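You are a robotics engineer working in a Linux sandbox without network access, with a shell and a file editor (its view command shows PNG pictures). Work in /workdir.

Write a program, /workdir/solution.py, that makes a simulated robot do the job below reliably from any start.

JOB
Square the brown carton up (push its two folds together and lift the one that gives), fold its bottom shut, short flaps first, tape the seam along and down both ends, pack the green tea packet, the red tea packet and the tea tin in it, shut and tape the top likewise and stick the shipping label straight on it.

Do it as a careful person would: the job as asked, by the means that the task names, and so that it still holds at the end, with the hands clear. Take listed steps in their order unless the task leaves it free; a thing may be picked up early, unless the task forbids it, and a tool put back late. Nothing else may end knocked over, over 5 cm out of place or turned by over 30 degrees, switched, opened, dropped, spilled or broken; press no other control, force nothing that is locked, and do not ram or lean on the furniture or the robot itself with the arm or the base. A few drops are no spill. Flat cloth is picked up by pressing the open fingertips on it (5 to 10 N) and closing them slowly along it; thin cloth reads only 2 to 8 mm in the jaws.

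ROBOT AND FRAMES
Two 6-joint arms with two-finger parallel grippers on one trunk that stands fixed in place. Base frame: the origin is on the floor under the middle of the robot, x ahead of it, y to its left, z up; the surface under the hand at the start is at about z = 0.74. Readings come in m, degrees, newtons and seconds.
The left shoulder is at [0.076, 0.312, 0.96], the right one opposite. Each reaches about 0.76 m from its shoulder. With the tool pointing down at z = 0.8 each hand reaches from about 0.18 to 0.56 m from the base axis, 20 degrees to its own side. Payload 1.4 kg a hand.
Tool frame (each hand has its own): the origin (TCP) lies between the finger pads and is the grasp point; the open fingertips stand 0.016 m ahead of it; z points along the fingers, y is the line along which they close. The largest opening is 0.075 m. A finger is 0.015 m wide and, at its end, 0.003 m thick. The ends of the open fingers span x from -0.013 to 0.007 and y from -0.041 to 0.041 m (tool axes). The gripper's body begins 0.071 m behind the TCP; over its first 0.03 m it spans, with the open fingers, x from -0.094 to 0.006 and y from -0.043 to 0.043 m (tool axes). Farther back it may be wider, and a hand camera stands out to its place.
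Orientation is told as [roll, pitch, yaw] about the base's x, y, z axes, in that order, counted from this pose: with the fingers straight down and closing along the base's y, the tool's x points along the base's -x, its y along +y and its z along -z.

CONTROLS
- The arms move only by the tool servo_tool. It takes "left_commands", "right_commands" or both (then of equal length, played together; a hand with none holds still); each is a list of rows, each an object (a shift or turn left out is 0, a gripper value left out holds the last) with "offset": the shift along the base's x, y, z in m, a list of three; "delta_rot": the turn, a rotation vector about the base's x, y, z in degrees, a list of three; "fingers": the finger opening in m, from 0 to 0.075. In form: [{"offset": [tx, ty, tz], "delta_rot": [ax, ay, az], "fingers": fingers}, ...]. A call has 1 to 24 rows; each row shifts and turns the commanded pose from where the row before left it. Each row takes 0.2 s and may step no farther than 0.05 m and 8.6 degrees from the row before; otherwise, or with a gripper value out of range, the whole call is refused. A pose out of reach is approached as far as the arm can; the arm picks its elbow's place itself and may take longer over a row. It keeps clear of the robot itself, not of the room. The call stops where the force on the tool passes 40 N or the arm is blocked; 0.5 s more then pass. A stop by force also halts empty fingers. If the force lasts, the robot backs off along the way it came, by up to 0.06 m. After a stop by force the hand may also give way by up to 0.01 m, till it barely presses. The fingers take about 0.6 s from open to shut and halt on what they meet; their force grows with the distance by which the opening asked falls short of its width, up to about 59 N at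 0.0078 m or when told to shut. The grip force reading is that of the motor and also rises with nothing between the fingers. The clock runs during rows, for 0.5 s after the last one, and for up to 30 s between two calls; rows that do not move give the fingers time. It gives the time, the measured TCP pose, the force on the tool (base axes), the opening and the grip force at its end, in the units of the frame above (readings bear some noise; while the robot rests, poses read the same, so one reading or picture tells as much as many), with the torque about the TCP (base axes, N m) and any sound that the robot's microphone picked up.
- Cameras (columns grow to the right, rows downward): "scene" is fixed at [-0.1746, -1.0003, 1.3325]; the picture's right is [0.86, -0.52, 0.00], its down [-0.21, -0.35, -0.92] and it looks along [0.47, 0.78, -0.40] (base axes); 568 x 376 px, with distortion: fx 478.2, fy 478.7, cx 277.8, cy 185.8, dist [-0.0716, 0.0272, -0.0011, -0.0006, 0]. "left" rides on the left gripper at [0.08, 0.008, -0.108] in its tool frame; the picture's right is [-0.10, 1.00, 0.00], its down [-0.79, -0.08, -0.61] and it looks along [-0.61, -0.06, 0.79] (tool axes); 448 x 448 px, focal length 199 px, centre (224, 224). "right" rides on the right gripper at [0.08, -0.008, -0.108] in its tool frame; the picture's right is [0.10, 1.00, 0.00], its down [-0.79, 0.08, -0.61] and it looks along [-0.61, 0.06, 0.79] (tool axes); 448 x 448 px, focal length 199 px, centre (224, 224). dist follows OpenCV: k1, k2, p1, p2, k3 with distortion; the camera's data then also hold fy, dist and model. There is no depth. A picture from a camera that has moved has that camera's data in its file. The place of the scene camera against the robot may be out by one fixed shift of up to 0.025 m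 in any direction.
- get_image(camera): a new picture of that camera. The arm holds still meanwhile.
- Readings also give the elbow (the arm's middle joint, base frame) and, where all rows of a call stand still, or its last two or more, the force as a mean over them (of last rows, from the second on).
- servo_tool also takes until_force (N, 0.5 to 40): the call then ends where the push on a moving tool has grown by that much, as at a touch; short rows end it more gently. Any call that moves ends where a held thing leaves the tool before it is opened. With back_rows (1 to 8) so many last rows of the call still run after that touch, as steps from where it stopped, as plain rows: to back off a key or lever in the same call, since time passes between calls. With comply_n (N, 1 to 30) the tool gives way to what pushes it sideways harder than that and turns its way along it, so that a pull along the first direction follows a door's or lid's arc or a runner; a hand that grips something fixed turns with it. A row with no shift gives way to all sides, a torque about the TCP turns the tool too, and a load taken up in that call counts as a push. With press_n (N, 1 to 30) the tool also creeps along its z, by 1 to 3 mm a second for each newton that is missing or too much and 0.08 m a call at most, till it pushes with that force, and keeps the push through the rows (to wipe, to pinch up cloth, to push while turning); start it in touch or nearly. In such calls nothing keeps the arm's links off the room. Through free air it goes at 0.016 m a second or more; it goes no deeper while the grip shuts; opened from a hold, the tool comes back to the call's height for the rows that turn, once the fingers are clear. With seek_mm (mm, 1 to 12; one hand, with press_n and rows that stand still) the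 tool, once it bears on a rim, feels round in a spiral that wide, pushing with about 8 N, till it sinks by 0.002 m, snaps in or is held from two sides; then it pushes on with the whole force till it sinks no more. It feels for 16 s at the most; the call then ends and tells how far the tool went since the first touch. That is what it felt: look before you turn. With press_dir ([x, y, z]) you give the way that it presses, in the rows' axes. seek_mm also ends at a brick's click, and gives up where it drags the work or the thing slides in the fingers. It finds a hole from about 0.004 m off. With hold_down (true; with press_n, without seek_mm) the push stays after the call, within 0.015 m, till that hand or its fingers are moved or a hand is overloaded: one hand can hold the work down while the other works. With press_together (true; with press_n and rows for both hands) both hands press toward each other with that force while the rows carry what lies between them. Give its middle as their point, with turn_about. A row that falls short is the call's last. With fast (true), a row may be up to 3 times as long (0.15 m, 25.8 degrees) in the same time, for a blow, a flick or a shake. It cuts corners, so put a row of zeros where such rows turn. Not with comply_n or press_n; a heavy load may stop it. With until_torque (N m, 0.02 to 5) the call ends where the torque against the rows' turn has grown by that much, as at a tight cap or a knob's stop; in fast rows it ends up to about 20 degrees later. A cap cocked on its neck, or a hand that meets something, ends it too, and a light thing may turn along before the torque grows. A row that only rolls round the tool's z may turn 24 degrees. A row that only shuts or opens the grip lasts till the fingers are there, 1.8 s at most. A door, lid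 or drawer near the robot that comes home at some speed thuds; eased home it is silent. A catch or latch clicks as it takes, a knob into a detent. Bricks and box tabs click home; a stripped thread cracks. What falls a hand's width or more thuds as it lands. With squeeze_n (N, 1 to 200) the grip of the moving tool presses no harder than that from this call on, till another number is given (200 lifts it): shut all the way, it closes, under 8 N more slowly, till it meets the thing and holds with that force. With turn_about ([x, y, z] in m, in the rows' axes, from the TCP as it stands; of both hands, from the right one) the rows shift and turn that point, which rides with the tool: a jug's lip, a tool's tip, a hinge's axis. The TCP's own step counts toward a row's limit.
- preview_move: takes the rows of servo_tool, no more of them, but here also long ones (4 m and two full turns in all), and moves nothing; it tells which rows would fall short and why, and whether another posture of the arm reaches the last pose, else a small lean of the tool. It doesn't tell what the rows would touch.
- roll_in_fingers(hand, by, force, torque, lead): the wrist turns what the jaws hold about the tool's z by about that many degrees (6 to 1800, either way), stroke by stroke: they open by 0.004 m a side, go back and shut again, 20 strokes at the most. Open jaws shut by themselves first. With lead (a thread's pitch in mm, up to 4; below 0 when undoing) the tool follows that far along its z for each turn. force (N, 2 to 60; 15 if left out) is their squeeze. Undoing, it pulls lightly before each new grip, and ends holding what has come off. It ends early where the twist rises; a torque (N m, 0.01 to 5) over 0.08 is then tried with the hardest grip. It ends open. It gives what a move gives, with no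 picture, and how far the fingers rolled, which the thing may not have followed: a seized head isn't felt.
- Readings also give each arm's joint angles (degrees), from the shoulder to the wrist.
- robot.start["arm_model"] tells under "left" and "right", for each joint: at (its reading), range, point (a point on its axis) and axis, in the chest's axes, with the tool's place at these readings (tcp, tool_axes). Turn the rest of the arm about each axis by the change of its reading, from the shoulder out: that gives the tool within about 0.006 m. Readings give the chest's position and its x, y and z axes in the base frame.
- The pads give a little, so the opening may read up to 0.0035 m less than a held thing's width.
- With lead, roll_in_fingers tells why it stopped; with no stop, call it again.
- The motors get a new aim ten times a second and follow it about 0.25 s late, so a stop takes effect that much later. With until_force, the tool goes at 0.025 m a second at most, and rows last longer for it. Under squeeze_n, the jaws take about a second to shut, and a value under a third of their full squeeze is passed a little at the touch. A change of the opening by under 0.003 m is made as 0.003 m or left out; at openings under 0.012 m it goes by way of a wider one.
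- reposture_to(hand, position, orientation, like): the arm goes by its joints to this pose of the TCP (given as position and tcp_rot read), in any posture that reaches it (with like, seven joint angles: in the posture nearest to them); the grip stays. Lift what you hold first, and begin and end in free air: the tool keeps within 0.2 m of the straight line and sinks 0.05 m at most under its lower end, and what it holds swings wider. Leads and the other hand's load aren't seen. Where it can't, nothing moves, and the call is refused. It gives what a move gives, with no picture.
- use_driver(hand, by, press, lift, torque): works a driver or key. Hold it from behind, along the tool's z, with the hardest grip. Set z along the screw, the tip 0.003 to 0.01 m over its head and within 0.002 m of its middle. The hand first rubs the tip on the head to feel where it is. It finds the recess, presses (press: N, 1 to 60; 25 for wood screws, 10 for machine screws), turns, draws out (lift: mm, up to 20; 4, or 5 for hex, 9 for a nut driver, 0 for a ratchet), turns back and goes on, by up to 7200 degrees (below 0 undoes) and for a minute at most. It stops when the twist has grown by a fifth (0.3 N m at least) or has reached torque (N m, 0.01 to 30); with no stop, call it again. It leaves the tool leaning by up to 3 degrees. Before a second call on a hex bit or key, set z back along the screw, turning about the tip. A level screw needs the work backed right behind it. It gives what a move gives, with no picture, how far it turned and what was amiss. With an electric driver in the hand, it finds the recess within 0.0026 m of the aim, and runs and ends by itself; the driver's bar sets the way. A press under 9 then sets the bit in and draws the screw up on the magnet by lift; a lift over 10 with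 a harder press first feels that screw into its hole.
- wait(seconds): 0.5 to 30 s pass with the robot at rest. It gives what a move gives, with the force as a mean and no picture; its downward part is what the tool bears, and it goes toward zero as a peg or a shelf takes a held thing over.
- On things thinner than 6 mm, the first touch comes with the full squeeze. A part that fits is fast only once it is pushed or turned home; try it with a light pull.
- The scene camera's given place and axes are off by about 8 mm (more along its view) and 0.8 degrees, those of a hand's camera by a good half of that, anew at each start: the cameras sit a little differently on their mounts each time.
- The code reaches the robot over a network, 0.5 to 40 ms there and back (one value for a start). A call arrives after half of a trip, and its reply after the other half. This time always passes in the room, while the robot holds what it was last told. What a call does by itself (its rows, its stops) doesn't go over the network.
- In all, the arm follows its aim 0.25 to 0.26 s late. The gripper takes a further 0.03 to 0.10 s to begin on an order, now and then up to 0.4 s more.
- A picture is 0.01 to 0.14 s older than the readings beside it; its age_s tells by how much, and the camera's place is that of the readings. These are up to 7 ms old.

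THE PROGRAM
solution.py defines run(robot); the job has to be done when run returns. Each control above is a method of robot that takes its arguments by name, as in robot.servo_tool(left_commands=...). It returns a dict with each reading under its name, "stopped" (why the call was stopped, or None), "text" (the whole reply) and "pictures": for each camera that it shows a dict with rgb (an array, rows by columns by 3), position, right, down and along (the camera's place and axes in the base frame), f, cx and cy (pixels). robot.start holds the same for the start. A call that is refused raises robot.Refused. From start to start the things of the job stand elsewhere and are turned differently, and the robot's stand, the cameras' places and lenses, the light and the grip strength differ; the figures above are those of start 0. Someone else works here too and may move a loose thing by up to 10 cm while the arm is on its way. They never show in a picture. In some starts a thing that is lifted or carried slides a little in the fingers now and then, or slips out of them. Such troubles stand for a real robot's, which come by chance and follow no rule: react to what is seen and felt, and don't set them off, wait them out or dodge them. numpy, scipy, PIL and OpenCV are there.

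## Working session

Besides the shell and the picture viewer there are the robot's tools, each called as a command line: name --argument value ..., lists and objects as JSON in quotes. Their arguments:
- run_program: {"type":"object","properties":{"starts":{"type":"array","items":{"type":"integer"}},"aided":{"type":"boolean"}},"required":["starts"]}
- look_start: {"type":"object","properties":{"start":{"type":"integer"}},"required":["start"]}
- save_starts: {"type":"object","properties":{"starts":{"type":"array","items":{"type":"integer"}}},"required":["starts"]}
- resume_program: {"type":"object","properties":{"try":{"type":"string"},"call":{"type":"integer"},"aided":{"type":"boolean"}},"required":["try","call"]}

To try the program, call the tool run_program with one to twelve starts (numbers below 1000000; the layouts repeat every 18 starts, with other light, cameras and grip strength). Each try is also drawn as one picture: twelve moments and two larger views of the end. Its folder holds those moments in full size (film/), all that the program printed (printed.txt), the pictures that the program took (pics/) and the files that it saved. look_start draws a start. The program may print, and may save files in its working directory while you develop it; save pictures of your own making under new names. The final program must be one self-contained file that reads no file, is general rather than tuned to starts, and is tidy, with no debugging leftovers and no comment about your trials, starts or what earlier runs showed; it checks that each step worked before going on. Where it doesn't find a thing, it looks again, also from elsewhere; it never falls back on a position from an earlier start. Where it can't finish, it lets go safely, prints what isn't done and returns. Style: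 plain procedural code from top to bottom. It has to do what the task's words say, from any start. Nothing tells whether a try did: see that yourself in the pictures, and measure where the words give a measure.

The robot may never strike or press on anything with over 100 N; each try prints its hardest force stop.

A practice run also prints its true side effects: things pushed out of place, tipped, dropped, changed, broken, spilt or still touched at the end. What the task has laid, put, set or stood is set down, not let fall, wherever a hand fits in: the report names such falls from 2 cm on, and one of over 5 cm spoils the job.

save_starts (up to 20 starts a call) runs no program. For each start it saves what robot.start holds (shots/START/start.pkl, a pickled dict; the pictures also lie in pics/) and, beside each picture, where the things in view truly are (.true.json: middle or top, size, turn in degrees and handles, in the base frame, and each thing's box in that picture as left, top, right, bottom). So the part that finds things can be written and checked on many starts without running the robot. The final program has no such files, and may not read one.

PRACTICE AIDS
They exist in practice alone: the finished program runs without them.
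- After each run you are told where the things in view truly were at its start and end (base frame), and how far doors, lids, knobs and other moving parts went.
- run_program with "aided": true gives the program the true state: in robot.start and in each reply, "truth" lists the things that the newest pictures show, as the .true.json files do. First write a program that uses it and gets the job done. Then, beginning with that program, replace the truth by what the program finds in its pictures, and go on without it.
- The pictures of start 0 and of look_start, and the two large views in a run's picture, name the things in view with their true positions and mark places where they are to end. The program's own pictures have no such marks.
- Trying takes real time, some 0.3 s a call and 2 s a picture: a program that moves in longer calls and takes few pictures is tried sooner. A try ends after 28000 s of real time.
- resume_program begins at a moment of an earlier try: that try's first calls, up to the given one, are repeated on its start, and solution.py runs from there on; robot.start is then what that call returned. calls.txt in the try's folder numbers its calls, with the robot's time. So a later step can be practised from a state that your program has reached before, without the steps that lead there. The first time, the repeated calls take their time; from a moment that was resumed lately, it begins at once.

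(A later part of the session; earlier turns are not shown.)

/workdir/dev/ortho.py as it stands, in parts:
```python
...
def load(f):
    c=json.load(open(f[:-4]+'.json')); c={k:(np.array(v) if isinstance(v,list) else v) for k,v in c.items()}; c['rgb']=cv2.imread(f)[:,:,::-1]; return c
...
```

View /workdir/pics/a.png

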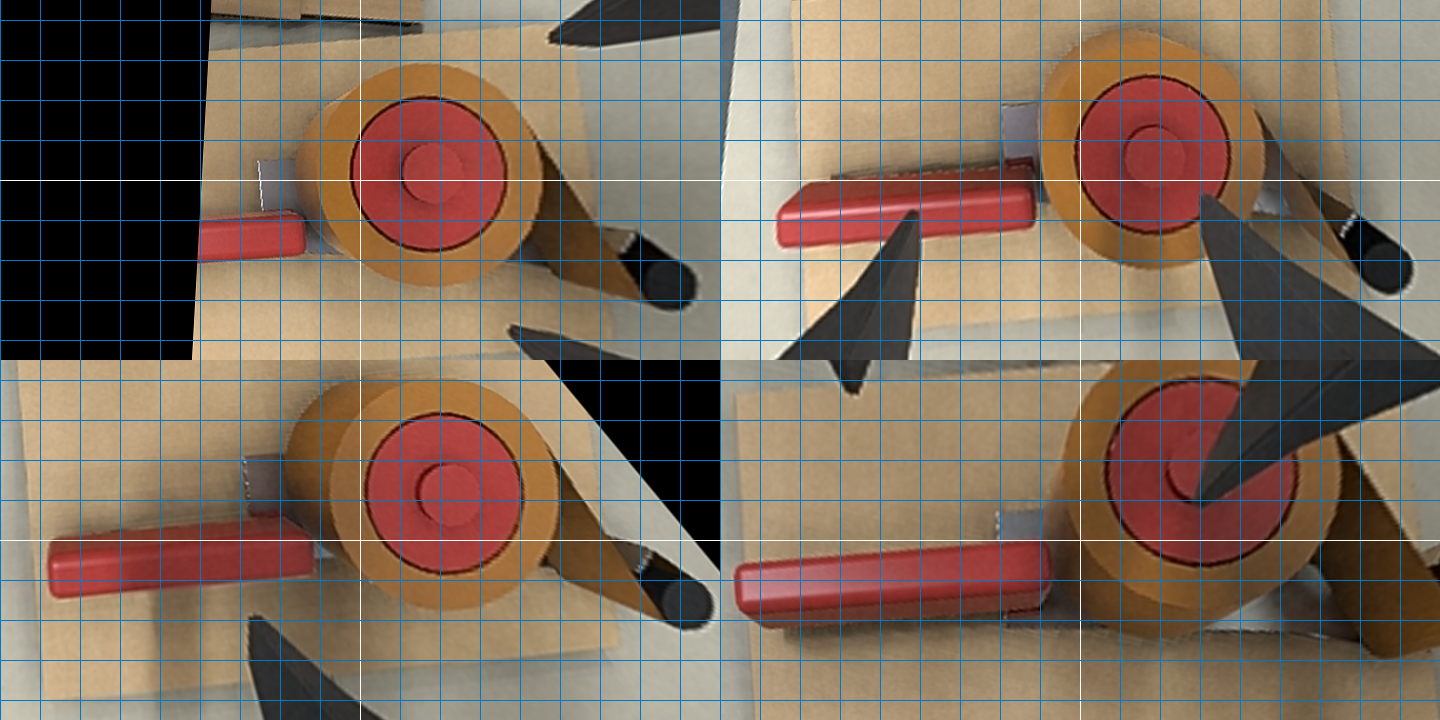

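```bash
cd /workdir; ls; ls dev runs; cat dev/lib.py; cat dev/kin.py; cat solution.py
```

```text
dev
pics
runs
shots
solution.py
start0
dev:
__pycache__
kin.py
lg.sh
lib.py
mont.py
nt.sh
ortho.py

runs:
002_start6
003_start0
004_start0
005_start0
006_start0
007_start0
008_start0
009_start0
010_start0
011_start0
import numpy as np, cv2, time, json, pickle
from kin import *
np.set_printoptions(precision=4,suppress=True,linewidth=200)
class S: pass
G=S()
def init(robot):
    G.robot=robot; G.last=robot.start; G.truth={}; G.log=open('log.txt','w',buffering=1); G.n=0; G.rec=open('rec.jsonl','w',buffering=1); G.notes=open('notes.txt','w',buffering=1)
    take(robot.start)
    G.cmd={h:pose(h) for h in ('left','right')}
    if robot.start.get('t',1)>0:
        import glob
        key=[robot.start[h+'_position'] for h in ('left','right')]
        for f in sorted(glob.glob('/workdir/runs/*/rec.jsonl')):
            L=[json.loads(l) for l in open(f)]
            for i,r in enumerate(L):
                if r['position']==robot.start[r['h']+'_position'] and r['contact_force']==robot.start[r['h']+'_contact_force']:
                    for r2 in L:
                        if r2['n']<=r['n']: G.cmd[r2['h']]=(np.array(r2['cp']),Rot.from_rotvec(r2['cr']).as_matrix())
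                    note('resumed from',f,r['n'])
def log(*a): print(*a,file=G.log)
def take(r):
    if 'left_position' in r: G.last=r
    if r.get('truth'): G.truth={}
    for t in r.get('truth') or []:
        G.truth[t['name'].replace('brown carton ','')+(str(t.get('size',[0])[0]) if 0 else '')]=t
    return r
def pose(h): return np.array(G.last[h+'_position']),rot(G.last[h+'_tcp_rot'])
def force(h): return np.array(G.last[h+'_contact_force'])
def state(h):
    r=G.last
    return f"{h[0]} p={r[h+'_position']} r={r[h+'_tcp_rot']} F={r[h+'_contact_force']} g={r[h+'_finger_gap']}/{r[h+'_gripper_force']}"
def servo(**kw):
    r=take(G.robot.servo_tool(**kw)); G.n+=1
    return r
def rows_for(start,pts,ns):
    rows=[];p0,R0_=start
    for (p,R,g),n in zip(pts,ns):
        d=(p-p0)/n; w=Rot.from_matrix(R@R0_.T).as_rotvec(degrees=True)/n
        for k in range(n):
            row=dict(offset=d.tolist(),delta_rot=w.tolist())
            if g is not None: row['fingers']=float(g)
            rows.append(row)
        p0,R0_=p,R
    return rows
def move(left=None,right=None,v=0.035,w=8,tag='',**kw):
    """each hand: list of (p,R,g) waypoints (None keeps)"""
    P={h:x if isinstance(x,list) else [x] for h,x in (('left',left),('right',right)) if x is not None}
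    m=max(len(x) for x in P.values()); ns=[1]*m
    for h in P:
        cur=G.cmd[h]; out=[]
        for i in range(m):
            x=P[h][min(i,len(P[h])-1)]
            p=cur[0] if x[0] is None else np.array(x[0],float); R=cur[1] if len(x)<2 or x[1] is None else x[1]
            g=x[2] if len(x)>2 else None
            a=np.degrees(Rot.from_matrix(R@cur[1].T).magnitude())
            ns[i]=max(ns[i],int(np.ceil(max(np.linalg.norm(p-cur[0])/v,a/w)-1e-6)))
            if margin(h,p,R)<0: log('  !! out of range',h,p,rpy_of(R),ik(h,p,R))
            out.append((p,R,g)); cur=(p,R)
        P[h]=out
    rows={h:rows_for(G.cmd[h],P[h],ns) for h in P}
    N=sum(ns)
    for i in range(0,N,24):
        r=servo(**{h+'_commands':rows[h][i:i+24] for h in P},**kw)
        if r['stopped']: break
    for h in P:
        G.cmd[h]=P[h][-1][:2] if not r['stopped'] else pose(h)
        G.rec.write(json.dumps(dict(n=G.n,h=h,tag=tag,cp=list(G.cmd[h][0]),cr=list(Rot.from_matrix(G.cmd[h][1]).as_rotvec()),stopped=r['stopped'],**{k:r[h+'_'+k] for k in ('position','tcp_rot','contact_force','wrist_torque','joint angles','finger_gap')}))+'\n')
        log(f"[{G.n}] {tag} t={r['t']} cmd={P[h][-1][0]}",state(h),(r['stopped'] or '')[:90],extra(r) if h==list(P)[-1] else '')
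    return r
def extra(r):
    return ' | '.join(l[:150] for l in r['text'].split('\n') if not l.startswith(('t:','left_','right_','chest','left joints','right joints','stops so far','stopped in')))+' '+carton()
def pic(cam):
    r=take(G.robot.get_image(camera=cam)); G.n+=1
    log(f'[{G.n}] pic',cam)
    return r['pictures'][cam]
def carton():
    T=G.truth
    return ' '.join(f"{''.join(w[0] for w in k.split())}={T[k]['now']:.1f}" for k in sorted(T) if 'now' in T[k] and abs(T[k]['now'])>0.7 and k not in ('back wall','right wall'))+' C='+str([T.get('brown carton',{}).get(k) for k in ('centre','yaw','tilt')])

def tip(p,R,g=None): return (np.array(p,float)-R[:,2]*0.016,R,g)
def tippos(h):
    p,R=pose(h); return p+R[:,2]*0.016
def rel(h,d=(0,0,0),g=None): return (G.cmd[h][0]+np.array(d,float),G.cmd[h][1],g)
def touch(h,d,f=6,tag='touch'):
    p0,R=G.cmd[h]; d=np.array(d,float)
    r=move(**{h:(p0+d,R)},until_force=f,v=0.005,tag=tag)
    if r['stopped']:
        u=unit(d); G.cmd[h]=(p0+u*((pose(h)[0]-p0)@u),R)
    return r

def err(h,p,R):
    pm,Rm=pose(h)
    return np.asarray(p)-pm,Rot.from_matrix(R@Rm.T).as_rotvec(degrees=True)
def corr(h,p,R,push=(0,0,0),k=0.9,free=None):
    e,w=err(h,p,R)
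    if free is not None: e=e-free*(e@free)
    return (G.cmd[h][0]+k*e+np.asarray(push),rv(k*w)@G.cmd[h][1])
def note(*a): print(f'[{G.n}]',*a,file=G.notes)
def brief(h): return f"{h[0]} tip={tippos(h).round(4)} r={np.round(G.last[h+'_tcp_rot']).astype(int)} F={np.round(force(h)).astype(int)}"
def both(tag=''): note(tag,brief('left'),brief('right'),carton())
KQ=np.array([300,330,200,20,13,9.])
def loaded(h,p,R,F,at=0.016):
    """command that makes the tip at (p,R) push with F"""
    q=ik(h,p,R); J=fk(h,q)[2]; F=np.asarray(F,float)
    dq=J.T@np.r_[F,np.cross(R[:,2]*at,F)]/KQ
    return fk(h,q+np.degrees(dq))[:2]
def settle(**T):
    move(**{h:corr(h,*t[:2]) for h,t in T.items()})
import numpy as np
from scipy.spatial.transform import Rotation as Rot
R0=np.diag([-1.,1,-1])
def rot(rpy): return Rot.from_euler('xyz',rpy,degrees=True).as_matrix()@R0
def rpy_of(R): return Rot.from_matrix(R@R0).as_euler('xyz',degrees=True)
def rv(v): return Rot.from_rotvec(np.asarray(v,float),degrees=True).as_matrix()
def unit(v):
    v=np.asarray(v,float); return v/np.linalg.norm(v)
def frame(z,x=None,y=None):
    z=unit(z)
    if x is not None:
        x=np.asarray(x,float); x=unit(x-z*(x@z)); y=np.cross(z,x)
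    else:
        y=np.asarray(y,float); y=unit(y-z*(y@z)); x=np.cross(y,z)
    return np.column_stack([x,y,z])
BASE={'left':np.array([0.06,0.3,0.96]),'right':np.array([0.06,-0.3,0.96])}
L1,L2,L3,L4,CR,SH=0.264,0.2523,0.074,0.1663,0.044,0.02
A2=13.77
LO=np.array([-148,-88,2,-88,2,-118.]); HI=np.array([173,118,175,88,178,118.])
def ik(h,p,R):
    """angles: yaw (ccw), shoulder, elbow, wrist pitch, wrist yaw, roll"""
    W=p-L4*R[:,2]-CR*R[:,0]-BASE[h]
    a=np.arctan2(W[1],W[0]); e=np.array([np.cos(a),np.sin(a),0]); n=np.array([-np.sin(a),np.cos(a),0])
    z=R[:,2]; s=np.arcsin(np.clip(z@n,-1,1))
    th=np.arctan2(z@e,z[2])%(2*np.pi)
    d=np.array([np.sin(th),np.cos(th)])
    P=np.array([W@e-SH,W[2]])-L3*d
    r=np.linalg.norm(P); c=(r*r-L1*L1-L2*L2)/(2*L1*L2)
    if abs(c)>1: return None
    b=np.arccos(c)
    q2=np.arctan2(P[0],P[1])-np.arctan2(L2*np.sin(b),L1+L2*np.cos(b))
    q3=np.degrees(b)+A2
    q4=np.degrees(th)-np.degrees(q2)-q3
    x0=np.cos(th)*e-np.sin(th)*np.array([0,0,1.])
    q6=np.degrees(np.arctan2(np.cross(x0,R[:,0])@z,x0@R[:,0]))
    return np.array([np.degrees(a),np.degrees(q2),q3,q4,90+np.degrees(s),q6])
def margin(h,p,R):
    q=ik(h,np.asarray(p,float),R)
    if q is None: return -99
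    lo=LO.copy(); lo[2]=25
    return float(min((q-lo).min(),(HI-q).min()))

def fk(h,q):
    """returns p,R and the 6x6 Jacobian (per radian)"""
    a,q2,q3,q4,q5,q6=np.radians(q)
    e=np.array([np.cos(a),np.sin(a),0]); n=np.array([-np.sin(a),np.cos(a),0]); Z=np.array([0,0,1.])
    d=lambda t: np.sin(t)*e+np.cos(t)*Z
    th=q2+q3+q4
    P2=BASE[h]+SH*e; P3=P2+L1*d(q2); P4=P3+L2*d(q2+q3-np.radians(A2)); W=P4+L3*d(th)
    s=q5-np.pi/2; z=np.cos(s)*d(th)+np.sin(s)*n; x0=d(th+np.pi/2)
    x=np.cos(q6)*x0+np.sin(q6)*np.cross(z,x0)
    p=W+L4*z+CR*x
    ax=[Z,n,n,n,np.cross(d(th),n),z]; pt=[BASE[h],P2,P3,P4,W,W]
    J=np.array([np.r_[np.cross(u,p-c),u] for u,c in zip(ax,pt)]).T
    return p,np.column_stack([x,np.cross(z,x),z]),J
import sys; sys.path.insert(0,'/workdir/dev')
from lib import *
def run(robot):
    init(robot)
    RL=rot([-33,-8,15]); RR=rot([0,-8,-15])
    pl=pose('left')[0]; t0=tippos('right'); th0=np.radians(5.7)
    B=t0+0.15*np.array([0,np.cos(th0),-np.sin(th0)])
    def arc(a,F,R=RR,r=0.15):
        t=np.radians(a); p=B+r*np.array([0,-np.cos(t),np.sin(t)])
        return loaded('right',tip(p,R)[0],R,[0,F,0])
    for a,F in ((10,20),(15,14),(22,10),(30,8),(45,6),(60,4),(75,3),(90,3)):
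        move(left=loaded('left',pl,RL,[0,-F*0.7,-10]),right=arc(a,F,rot([a*0.35,-8,-15]),0.15-a*0.0002),v=0.02); both(a)
    pic('scene')
    R=rot([30,-8,-15])
    for back,fw in ((50,105),(50,120),(50,135),(50,150)):
        move(right=[arc(a,0,R,0.132) for a in (80,70,60,50)],v=0.02); both('back')
        G.robot.wait(seconds=3); move(right=(None,None)); both('waited')
        move(right=[arc(a,2,R if a<100 else rot([30+(a-100)*0.6,-8,-15]),0.132) for a in range(60,fw+1,15)],v=0.02); both(fw)
        pic('scene')
        move(right=[arc(a,0,R if a<100 else rot([30+(a-100)*0.6,-8,-15]),0.132) for a in range(fw,89,-15)],v=0.02); both('90')
    move(right=[arc(a,0,R,0.132) for a in (80,70,60,50)],v=0.02); both('back')
    pic('scene')
```

View /workdir/start0/pics/000_scene.png

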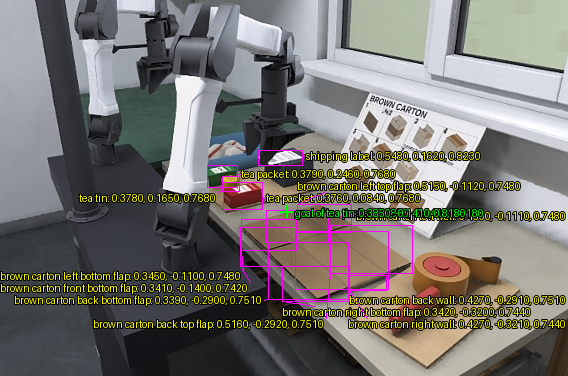

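```bash
cd /workdir; python3 -c "
import json
T=json.load(open('shots/0/pics/000_scene.true.json'))
print(type(T))
for t in (T if isinstance(T,list) else T.get('things',T)): print(t)
" | cut -c1-520; ls runs/011_start0 runs/011_start0/film runs/011_start0/pics; cat runs/011_start0/calls.txt | cut -c1-150 | tail -50
```

```text
<class 'dict'>
{'name': 'brown carton', 'centre': [0.43, -0.141, 0.742], 'size': [0.21, 0.101, 0.004], 'yaw': -91.0, 'tilt': 0, 'foot_top_z': [0.74, 0.743]}
{'name': 'tea packet', 'centre': [0.379, 0.246, 0.768], 'size': [0.052, 0.095, 0.04], 'yaw': -91.0, 'tilt': 0, 'foot_top_z': [0.748, 0.788], 'box': [207, 165, 237, 187]}
{'name': 'brown carton inside', 'top': [0.385, -0.141, 0.818], 'size': [0.198, 0.138], 'yaw': -91.0}
{'name': 'tea packet', 'centre': [0.376, 0.084, 0.768], 'size': [0.052, 0.095, 0.04], 'yaw': -91.0, 'tilt': 0, 'foot_top_z': [0.748, 0.788], 'box': [223, 182, 262, 209]}
{'name': 'tea tin', 'centre': [0.378, 0.165, 0.768], 'size': [0.05, 0.05, 0.041], 'yaw': -91.0, 'tilt': 0, 'foot_top_z': [0.748, 0.789], 'box': [222, 176, 239, 191]}
{'name': 'shipping label', 'centre': [0.548, 0.162, 0.823], 'size': [0.076, 0.114, 0.0], 'yaw': -91.0, 'tilt': 0, 'foot_top_z': [0.822, 0.824], 'box': [258, 150, 302, 165]}
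{'name': 'brown carton left bottom flap', 'centre': [0.345, -0.11, 0.748], 'handles': [[0.315, -0.133, 0.749]], 'moves': 'turns', 'axis': [-0.02, -1.0, 0.03], 'pivot': [0.384, -0.11, 0.748], 'now': 0.0, 'shut_open': [90.0, 0.0], 'box': [241, 219, 296, 250]}
{'name': 'brown carton front bottom flap', 'centre': [0.341, -0.14, 0.742], 'handles': [[0.312, -0.105, 0.742]], 'moves': 'turns', 'axis': [0.02, 1.0, 0.0], 'pivot': [0.379, -0.14, 0.742], 'now': 0.0, 'shut_open': [90.0, 0.0], 'box': [240, 227, 291, 266]}
{'name': 'brown carton left wall', 'centre': [0.43, -0.111, 0.748], 'moves': 'turns', 'axis': [-1.0, 0.02, 0.0], 'pivot': [0.429, -0.186, 0.749], 'now': 2.0, 'shut_open': [90.0, 0.0], 'box': [266, 210, 328, 242]}
{'name': 'brown carton back bottom flap', 'centre': [0.339, -0.29, 0.751], 'handles': [[0.308, -0.323, 0.751]], 'moves': 'turns', 'axis': [-0.02, -1.0, 0.0], 'pivot': [0.377, -0.29, 0.751], 'now': 0.0, 'shut_open': [90.0, 0.0], 'box': [268, 242, 348, 299]}
{'name': 'brown carton left top flap', 'centre': [0.515, -0.112, 0.748], 'handles': [[0.545, -0.113, 0.748]], 'moves': 'turns', 'axis': [0.02, 1.0, -0.03], 'pivot': [0.477, -0.112, 0.748], 'now': 0.0, 'shut_open': [90.0, 0.0], 'box': [297, 204, 351, 232]}
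{'name': 'brown carton back wall', 'centre': [0.427, -0.291, 0.751], 'moves': 'turns', 'axis': [-1.0, 0.02, 0.0], 'pivot': [0.426, -0.396, 0.749], 'now': 178.0, 'shut_open': [90.0, 0.0], 'box': [295, 231, 388, 289]}
{'name': 'brown carton right bottom flap', 'centre': [0.342, -0.32, 0.744], 'handles': [[0.313, -0.295, 0.744]], 'moves': 'turns', 'axis': [0.02, 1.0, -0.03], 'pivot': [0.38, -0.32, 0.744], 'now': -0.0, 'shut_open': [90.0, 0.0], 'box': [282, 266, 349, 301]}
{'name': 'brown carton front top flap', 'centre': [0.519, -0.143, 0.742], 'handles': [[0.548, -0.143, 0.742]], 'moves': 'turns', 'axis': [-0.02, -1.0, 0.0], 'pivot': [0.48, -0.142, 0.742], 'now': 0.0, 'shut_open': [90.0, 0.0]}
{'name': 'brown carton right wall', 'centre': [0.427, -0.321, 0.744], 'moves': 'turns', 'axis': [-1.0, 0.02, 0.0], 'pivot': [0.428, -0.246, 0.743], 'now': 2.0, 'shut_open': [90.0, 0.0], 'box': [349, 275, 386, 290]}
{'name': 'brown carton back top flap', 'centre': [0.516, -0.292, 0.751], 'handles': [[0.546, -0.293, 0.751]], 'moves': 'turns', 'axis': [0.02, 1.0, 0.0], 'pivot': [0.478, -0.292, 0.751], 'now': 0.0, 'shut_open': [90.0, 0.0], 'box': [330, 225, 412, 273]}
runs/011_start0:
calls.txt
film
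film.png
log.txt
notes.txt
pics
printed.txt
rec.jsonl
solution.py

runs/011_start0/film:
00_9s.png
01_15s.png
02_25s.png
03_30s.png
04_33s.png
05_42s.png
06_49s.png
07_59s.png
08_63s.png
09_70s.png
10_77s.png
11_77s.png

runs/011_start0/pics:
040_scene.json
040_scene.png
046_scene.json
046_scene.png
053_scene.json
053_scene.png
060_scene.json
060_scene.png
067_scene.json
067_scene.png
070_scene.json
070_scene.png
9 12.8 s servo_tool
10 13.7 s servo_tool
11 14.6 s servo_tool
12 16.1 s servo_tool
13 18.0 s servo_tool
14 18.8 s servo_tool
15 19.5 s servo_tool
16 20.2 s servo_tool
17 20.9 s servo_tool
18 21.6 s servo_tool
19 22.3 s servo_tool
20 23.1 s servo_tool
21 23.9 s servo_tool
22 24.6 s servo_tool
23 25.3 s servo_tool
24 26.5 s servo_tool
25 27.9 s servo_tool
26 28.6 s servo_tool
27 29.3 s servo_tool
28 30.3 s servo_tool
29 31.4 s servo_tool
30 32.4 s servo_tool
31 33.5 s servo_tool
32 33.5 s get_image
33 35.6 s servo_tool
34 39.1 s wait
35 39.9 s servo_tool
36 42.0 s servo_tool
37 42.0 s get_image
38 43.1 s servo_tool
39 45.2 s servo_tool
40 48.7 s wait
41 49.5 s servo_tool
42 52.1 s servo_tool
43 52.1 s get_image
44 53.2 s servo_tool
45 55.7 s servo_tool
46 59.2 s wait
47 60.0 s servo_tool
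48 62.8 s servo_tool
49 62.8 s get_image
50 63.8 s servo_tool
51 66.3 s servo_tool
52 69.8 s wait
53 70.5 s servo_tool
54 73.4 s servo_tool
55 73.4 s get_image
56 74.3 s servo_tool
57 76.9 s servo_tool
58 76.9 s get_image
```

View /workdir/runs/011_start0/film.png

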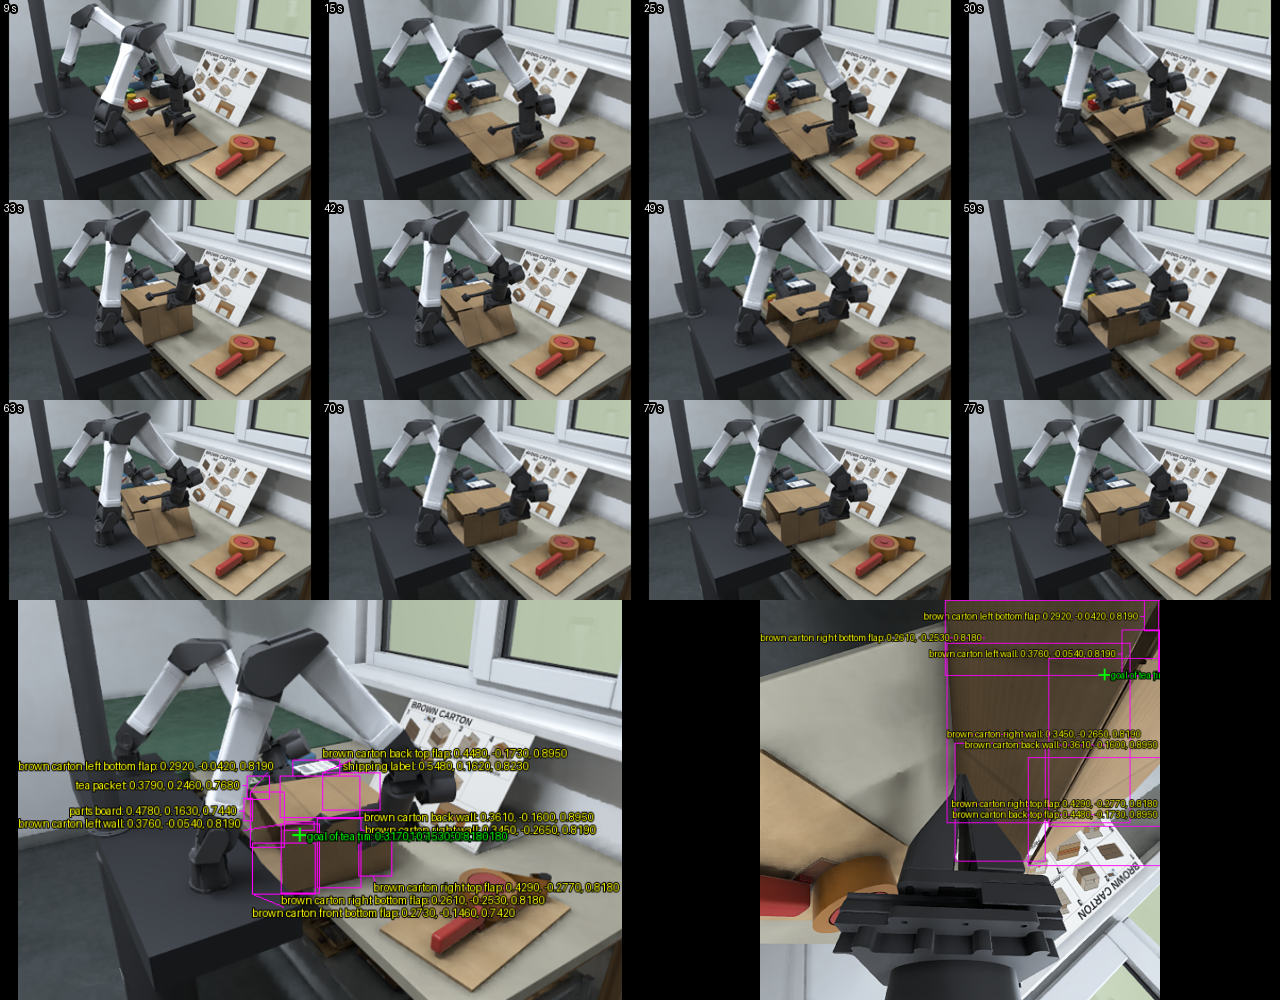

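```bash
cd /workdir; cat dev/mont.py dev/lg.sh dev/nt.sh dev/ortho.py; ls pics; cat runs/010_start0/solution.py; cat runs/007_start0/solution.py; cat runs/011_start0/printed.txt | head -30
```

```text
import sys,cv2,glob,numpy as np,os
# mont.py run pattern [cols] [scale] [x0 y0 x1 y1] ; pattern may be comma list of indexes
run=sorted(glob.glob(f'/workdir/runs/{sys.argv[1]}*'))[-1]
fs=[]
for pat in sys.argv[2].split(','):
    fs+=sorted(glob.glob(f'{run}/{pat}' if '/' in pat or pat.endswith('g') else f'{run}/pics/{pat}*.png'))
cols=int(sys.argv[3]) if len(sys.argv)>3 else 3
sc=float(sys.argv[4]) if len(sys.argv)>4 else 1
ims=[]
for f in fs:
    im=cv2.imread(f)
    if len(sys.argv)>5:
        x0,y0,x1,y1=map(int,sys.argv[5:9]); im=im[y0:y1,x0:x1]
    im=cv2.resize(im,None,fx=sc,fy=sc,interpolation=cv2.INTER_CUBIC if sc>1 else cv2.INTER_AREA)
    cv2.putText(im,os.path.basename(f)[:-4],(3,14),0,0.5,(0,255,255),1)
    ims.append(im)
H=max(i.shape[0] for i in ims);W=max(i.shape[1] for i in ims)
rows=(len(ims)+cols-1)//cols
M=np.zeros((rows*H,cols*W,3),np.uint8)
for k,i in enumerate(ims): M[k//cols*H:k//cols*H+i.shape[0],k%cols*W:k%cols*W+i.shape[1]]=i
cv2.imwrite('/workdir/pics/a.png',M); print(len(ims),M.shape)
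#!/bin/bash
# lg.sh run [from] [to]
f=$(ls -d /workdir/runs/$1* | tail -1)/log.txt
sed -E 's/cmd=\[[^]]*\] //; s/ g=0\.0\/[0-9.]*//; s/stopped in row ([0-9]+) \((l|r)[a-z]* hand\): the force on the tool changed by as much as was asked; the c?/TOUCH/; s/, /,/g; s/  +/ /g' $f | grep -v '] pic' | sed -n "${2:-1},${3:-9999}p" | cut -c1-${W:-200}
#!/bin/bash
f=$(ls -d /workdir/runs/$1* | tail -1)/notes.txt
sed -E 's/, /,/g; s/  +/ /g; s/\[ /[/g' $f | sed -n "${2:-1},${3:-9999}p" | cut -c1-${W:-220}
import numpy as np,cv2,json
def load(f):
    c=json.load(open(f[:-4]+'.json')); c={k:(np.array(v) if isinstance(v,list) else v) for k,v in c.items()}; c['rgb']=cv2.imread(f)[:,:,::-1]; return c
def proj(c,P):
    d=np.asarray(P,float)-c['position']; z=d@c['along']; x=d@c['right']/z; y=d@c['down']/z
    if 'dist' in c:
        k1,k2,p1,p2,k3=c['dist']; r=x*x+y*y; s=1+k1*r+k2*r*r
        x,y=x*s+2*p1*x*y+p2*(r+2*x*x),y*s+p1*(r+2*y*y)+2*p2*x*y
    return np.stack([c['f']*x+c['cx'],c.get('fy',c['f'])*y+c['cy']],-1)
def ortho(c,o,u,v,w,h,res):
    a,b=np.meshgrid((np.arange(int(w/res))+.5)*res-w/2,h/2-(np.arange(int(h/res))+.5)*res)
    px=proj(c,np.array(o)+a[...,None]*u+b[...,None]*v).astype(np.float32)-0.5
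    return cv2.remap(np.ascontiguousarray(c['rgb'][:,:,::-1]),px[...,0],px[...,1],cv2.INTER_CUBIC)
a.png
b.png
m0.png
m1.png
r0.png
s0.png
import sys; sys.path.insert(0,'/workdir/dev')
from lib import *
def run(robot):
    init(robot)
    Y=np.array([0,1.,0])
    move(left=(None,None,0.0),right=(None,None,0.0),squeeze_n=10)
    for rl,rr,hl,hr in ((33,0,0.0,0.002),(33,33,0.0,0.007),(33,33,0.0,0.003),(33,33,0.0,0.005)):
        pic('scene')
        T=G.truth['brown carton']
        c=np.array(T['centre']); a=np.radians(T['yaw']); u=np.array([np.cos(a),np.sin(a),0]); c[2]=0.742
        A=c-0.105*u; C=c+0.255*u
        note('====',rl,rr,hl,hr,A,C)
        RL=rot([-rl,-8,15]); RR=rot([rr,-8,-15])
        move(left=tip(A+[0,0.011,0.06],RL),right=tip(C+[0,-0.02,0.06],RR))
        tl=tip(A+[0,0.011,0.018],RL);tr=tip(C+[0,-0.02,0.018],RR)
        move(left=tl,right=tr); settle(left=tl,right=tr)
        touch('left',[0,0,-0.03]);touch('right',[0,0,-0.03])
        pl=pose('left')[0]+[0,0,hl];pr=pose('right')[0]+[0,0,hr]
        both('touch')
        move(left=loaded('left',pl,RL,[0,0,-10]),right=(pr+[0,0,0.001],RR))
        for k in range(6):
            pr[1]=pose('right')[0][1]+0.01
            move(right=corr('right',pr,RR))
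            if force('right')[1]<-4.5: break
        both('pinch')
        z0=pr[2]; dz=G.cmd['right'][0][2]-pr[2]
        for F in (5,10,15,20,25,30,34):
            pr[1]=pose('right')[0][1]; pr[2]=z0+0.0004*F
            p,R=loaded('right',pr,RR,[0,F,0])
            if F>5: dz+=0.7*(zz-pose('right')[0][2])
            zz=pr[2]
            r=move(left=loaded('left',pl,RL,[0,-F*0.7,-10]),right=(p+[0,0,dz],R))
            if F>5: both(F)
            if r['stopped'] or G.truth['left wall']['now']>4: break
        pic('scene')
        if G.truth['left wall']['now']>4: break
        move(left=(pose('left')[0]+[0,0.0,0.002],RL),right=(pose('right')[0]+[0,-0.005,-0.005],RR))
        move(left=rel('left',[0,0.01,0.0]),right=rel('right',[0,-0.015,0.0]))
        move(left=rel('left',[0,0,0.06]),right=rel('right',[0,0,0.06]))
import sys; sys.path.insert(0,'/workdir/dev')
from lib import *
def run(robot):
    init(robot)
    D=rot([0,-10,0])
    move(left=tip([0.40,0.0,0.87],rot([-25,-20,0]),0.0),right=tip([0.45,-0.216,0.80],D,0.075),squeeze_n=10)
    move(right=tip([0.45,-0.216,0.765],D))
    touch('right',[0,0,-0.03]); move(right=rel('right',[0,0,-0.002]))
    move(right=rel('right',[-0.07,0,0]),v=0.015)
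    move(right=rel('right',[0,0,0.06],0.0))
    for rl,rr,hl,hr in ((12,12,0.0,0.003),(35,38,0.002,0.006),(35,38,0.0,0.001)):
        pic('scene')
        c=np.array(G.truth['brown carton']['centre']); a=np.radians(G.truth['brown carton']['yaw']); u=np.array([np.cos(a),np.sin(a),0])
        A=c-0.105*u; C=c+0.255*u
        log('====',rl,rr,hl,hr,A,C)
        RL=rot([-rl,-15,0]); RR=rot([rr,-15,0])
        move(left=tip(A+[0,0.012,0.06],RL),right=tip(C+[0,-0.012,0.06],RR))
        move(left=tip(A+[0,0.012,0.018],RL),right=tip(C+[0,-0.012,0.018],RR))
        touch('left',[0,0,-0.03]);touch('right',[0,0,-0.03])
        move(left=rel('left',[0,0,hl+0.003]),right=rel('right',[0,0,hr+0.003]))
        move(left=rel('left',[0,-0.012,0]),right=rel('right',[0,0.012,0]))
        pic('left');pic('right')
        for k in range(8):
            for h in ('left','right'):
                s=1 if h=='right' else -1
            def nxt(h,s,Rd):
                p,R=G.cmd[h]; pm,Rm=pose(h)
                e=Rot.from_matrix(Rd@Rm.T).as_rotvec(degrees=True)
                return (p+[0,s*0.008,0],rv(e*0.9)@R)
            r=move(left=nxt('left',-1,RL),right=nxt('right',1,RR))
            if r['stopped'] or G.truth['left wall']['now']>8: break
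        pic('left');pic('right');pic('scene')
        if G.truth['left wall']['now']>8: break
        move(left=(pose('left')[0]+[0,0.015,0.002],RL),right=(pose('right')[0]+[0,-0.015,0.002],RR))
        move(left=rel('left',[0,0,0.06]),right=rel('right',[0,0,0.06]))
```

```bash
cd /workdir; ls runs/003_start0/pics runs/002_start6/pics runs/004_start0/pics | grep png | tr '\n' ' '; ls -la pics; python3 -c "
import json,glob
for f in sorted(glob.glob('shots/0/pics/*.true.json')):
    T=json.load(open(f)); print(f,[k for k in T])
    for t in T['things']:
        if 'carton' not in t['name'] and 'tea' not in t['name']: print(t)
"
```

```text
000_left.png 000_right.png 000_scene.png 000_left.png 000_right.png 000_scene.png 005_right.png 007_right.png 009_right.png 012_right.png 013_scene.png 015_left.png 017_left.png 018_scene.png 000_left.png 000_right.png 000_scene.png 031_right.png 033_right.png 036_right.png 039_right.png 042_right.png 046_right.png 048_right.png 052_right.png total 10612
drwxr-xr-x 2 agent agent    4096 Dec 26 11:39 .
drwxr-xr-x 7 agent agent    4096 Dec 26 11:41 ..
-rw-r--r-- 1 agent agent 1162795 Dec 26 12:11 a.png
-rw-r--r-- 1 agent agent  890411 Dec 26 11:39 b.png
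-rw-r--r-- 1 agent agent 2942816 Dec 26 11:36 m0.png
-rw-r--r-- 1 agent agent 2982159 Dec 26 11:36 m1.png
-rw-r--r-- 1 agent agent 1246408 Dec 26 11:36 r0.png
-rw-r--r-- 1 agent agent 1620900 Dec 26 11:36 s0.png
shots/0/pics/000_left.true.json ['time_s', 'things']
{'name': 'shipping label', 'centre': [0.548, 0.162, 0.823], 'size': [0.076, 0.114, 0.0], 'yaw': -91.0, 'tilt': 0, 'foot_top_z': [0.822, 0.824], 'box': [84, 260, 117, 281]}
shots/0/pics/000_right.true.json ['time_s', 'things']
{'name': 'shipping label', 'centre': [0.548, 0.162, 0.823], 'size': [0.076, 0.114, 0.0], 'yaw': -91.0, 'tilt': 0, 'foot_top_z': [0.822, 0.824], 'box': [353, 256, 401, 287]}
shots/0/pics/000_scene.true.json ['time_s', 'things']
{'name': 'shipping label', 'centre': [0.548, 0.162, 0.823], 'size': [0.076, 0.114, 0.0], 'yaw': -91.0, 'tilt': 0, 'foot_top_z': [0.822, 0.824], 'box': [258, 150, 302, 165]}
```

View /workdir/pics/a.png

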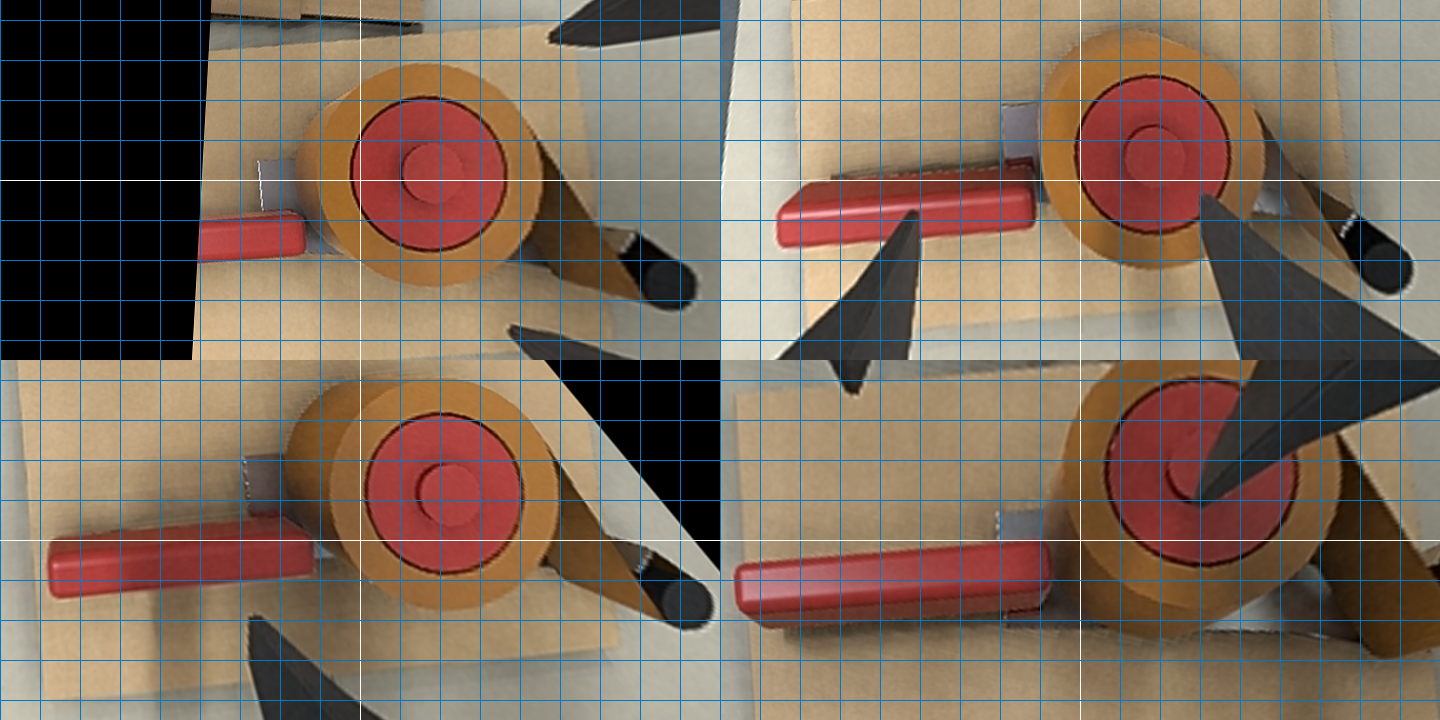

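```bash
cd /workdir; python3 dev/mont.py 004 03,04,05 4 0.8
```

```text
8 (716, 1432, 3)
```

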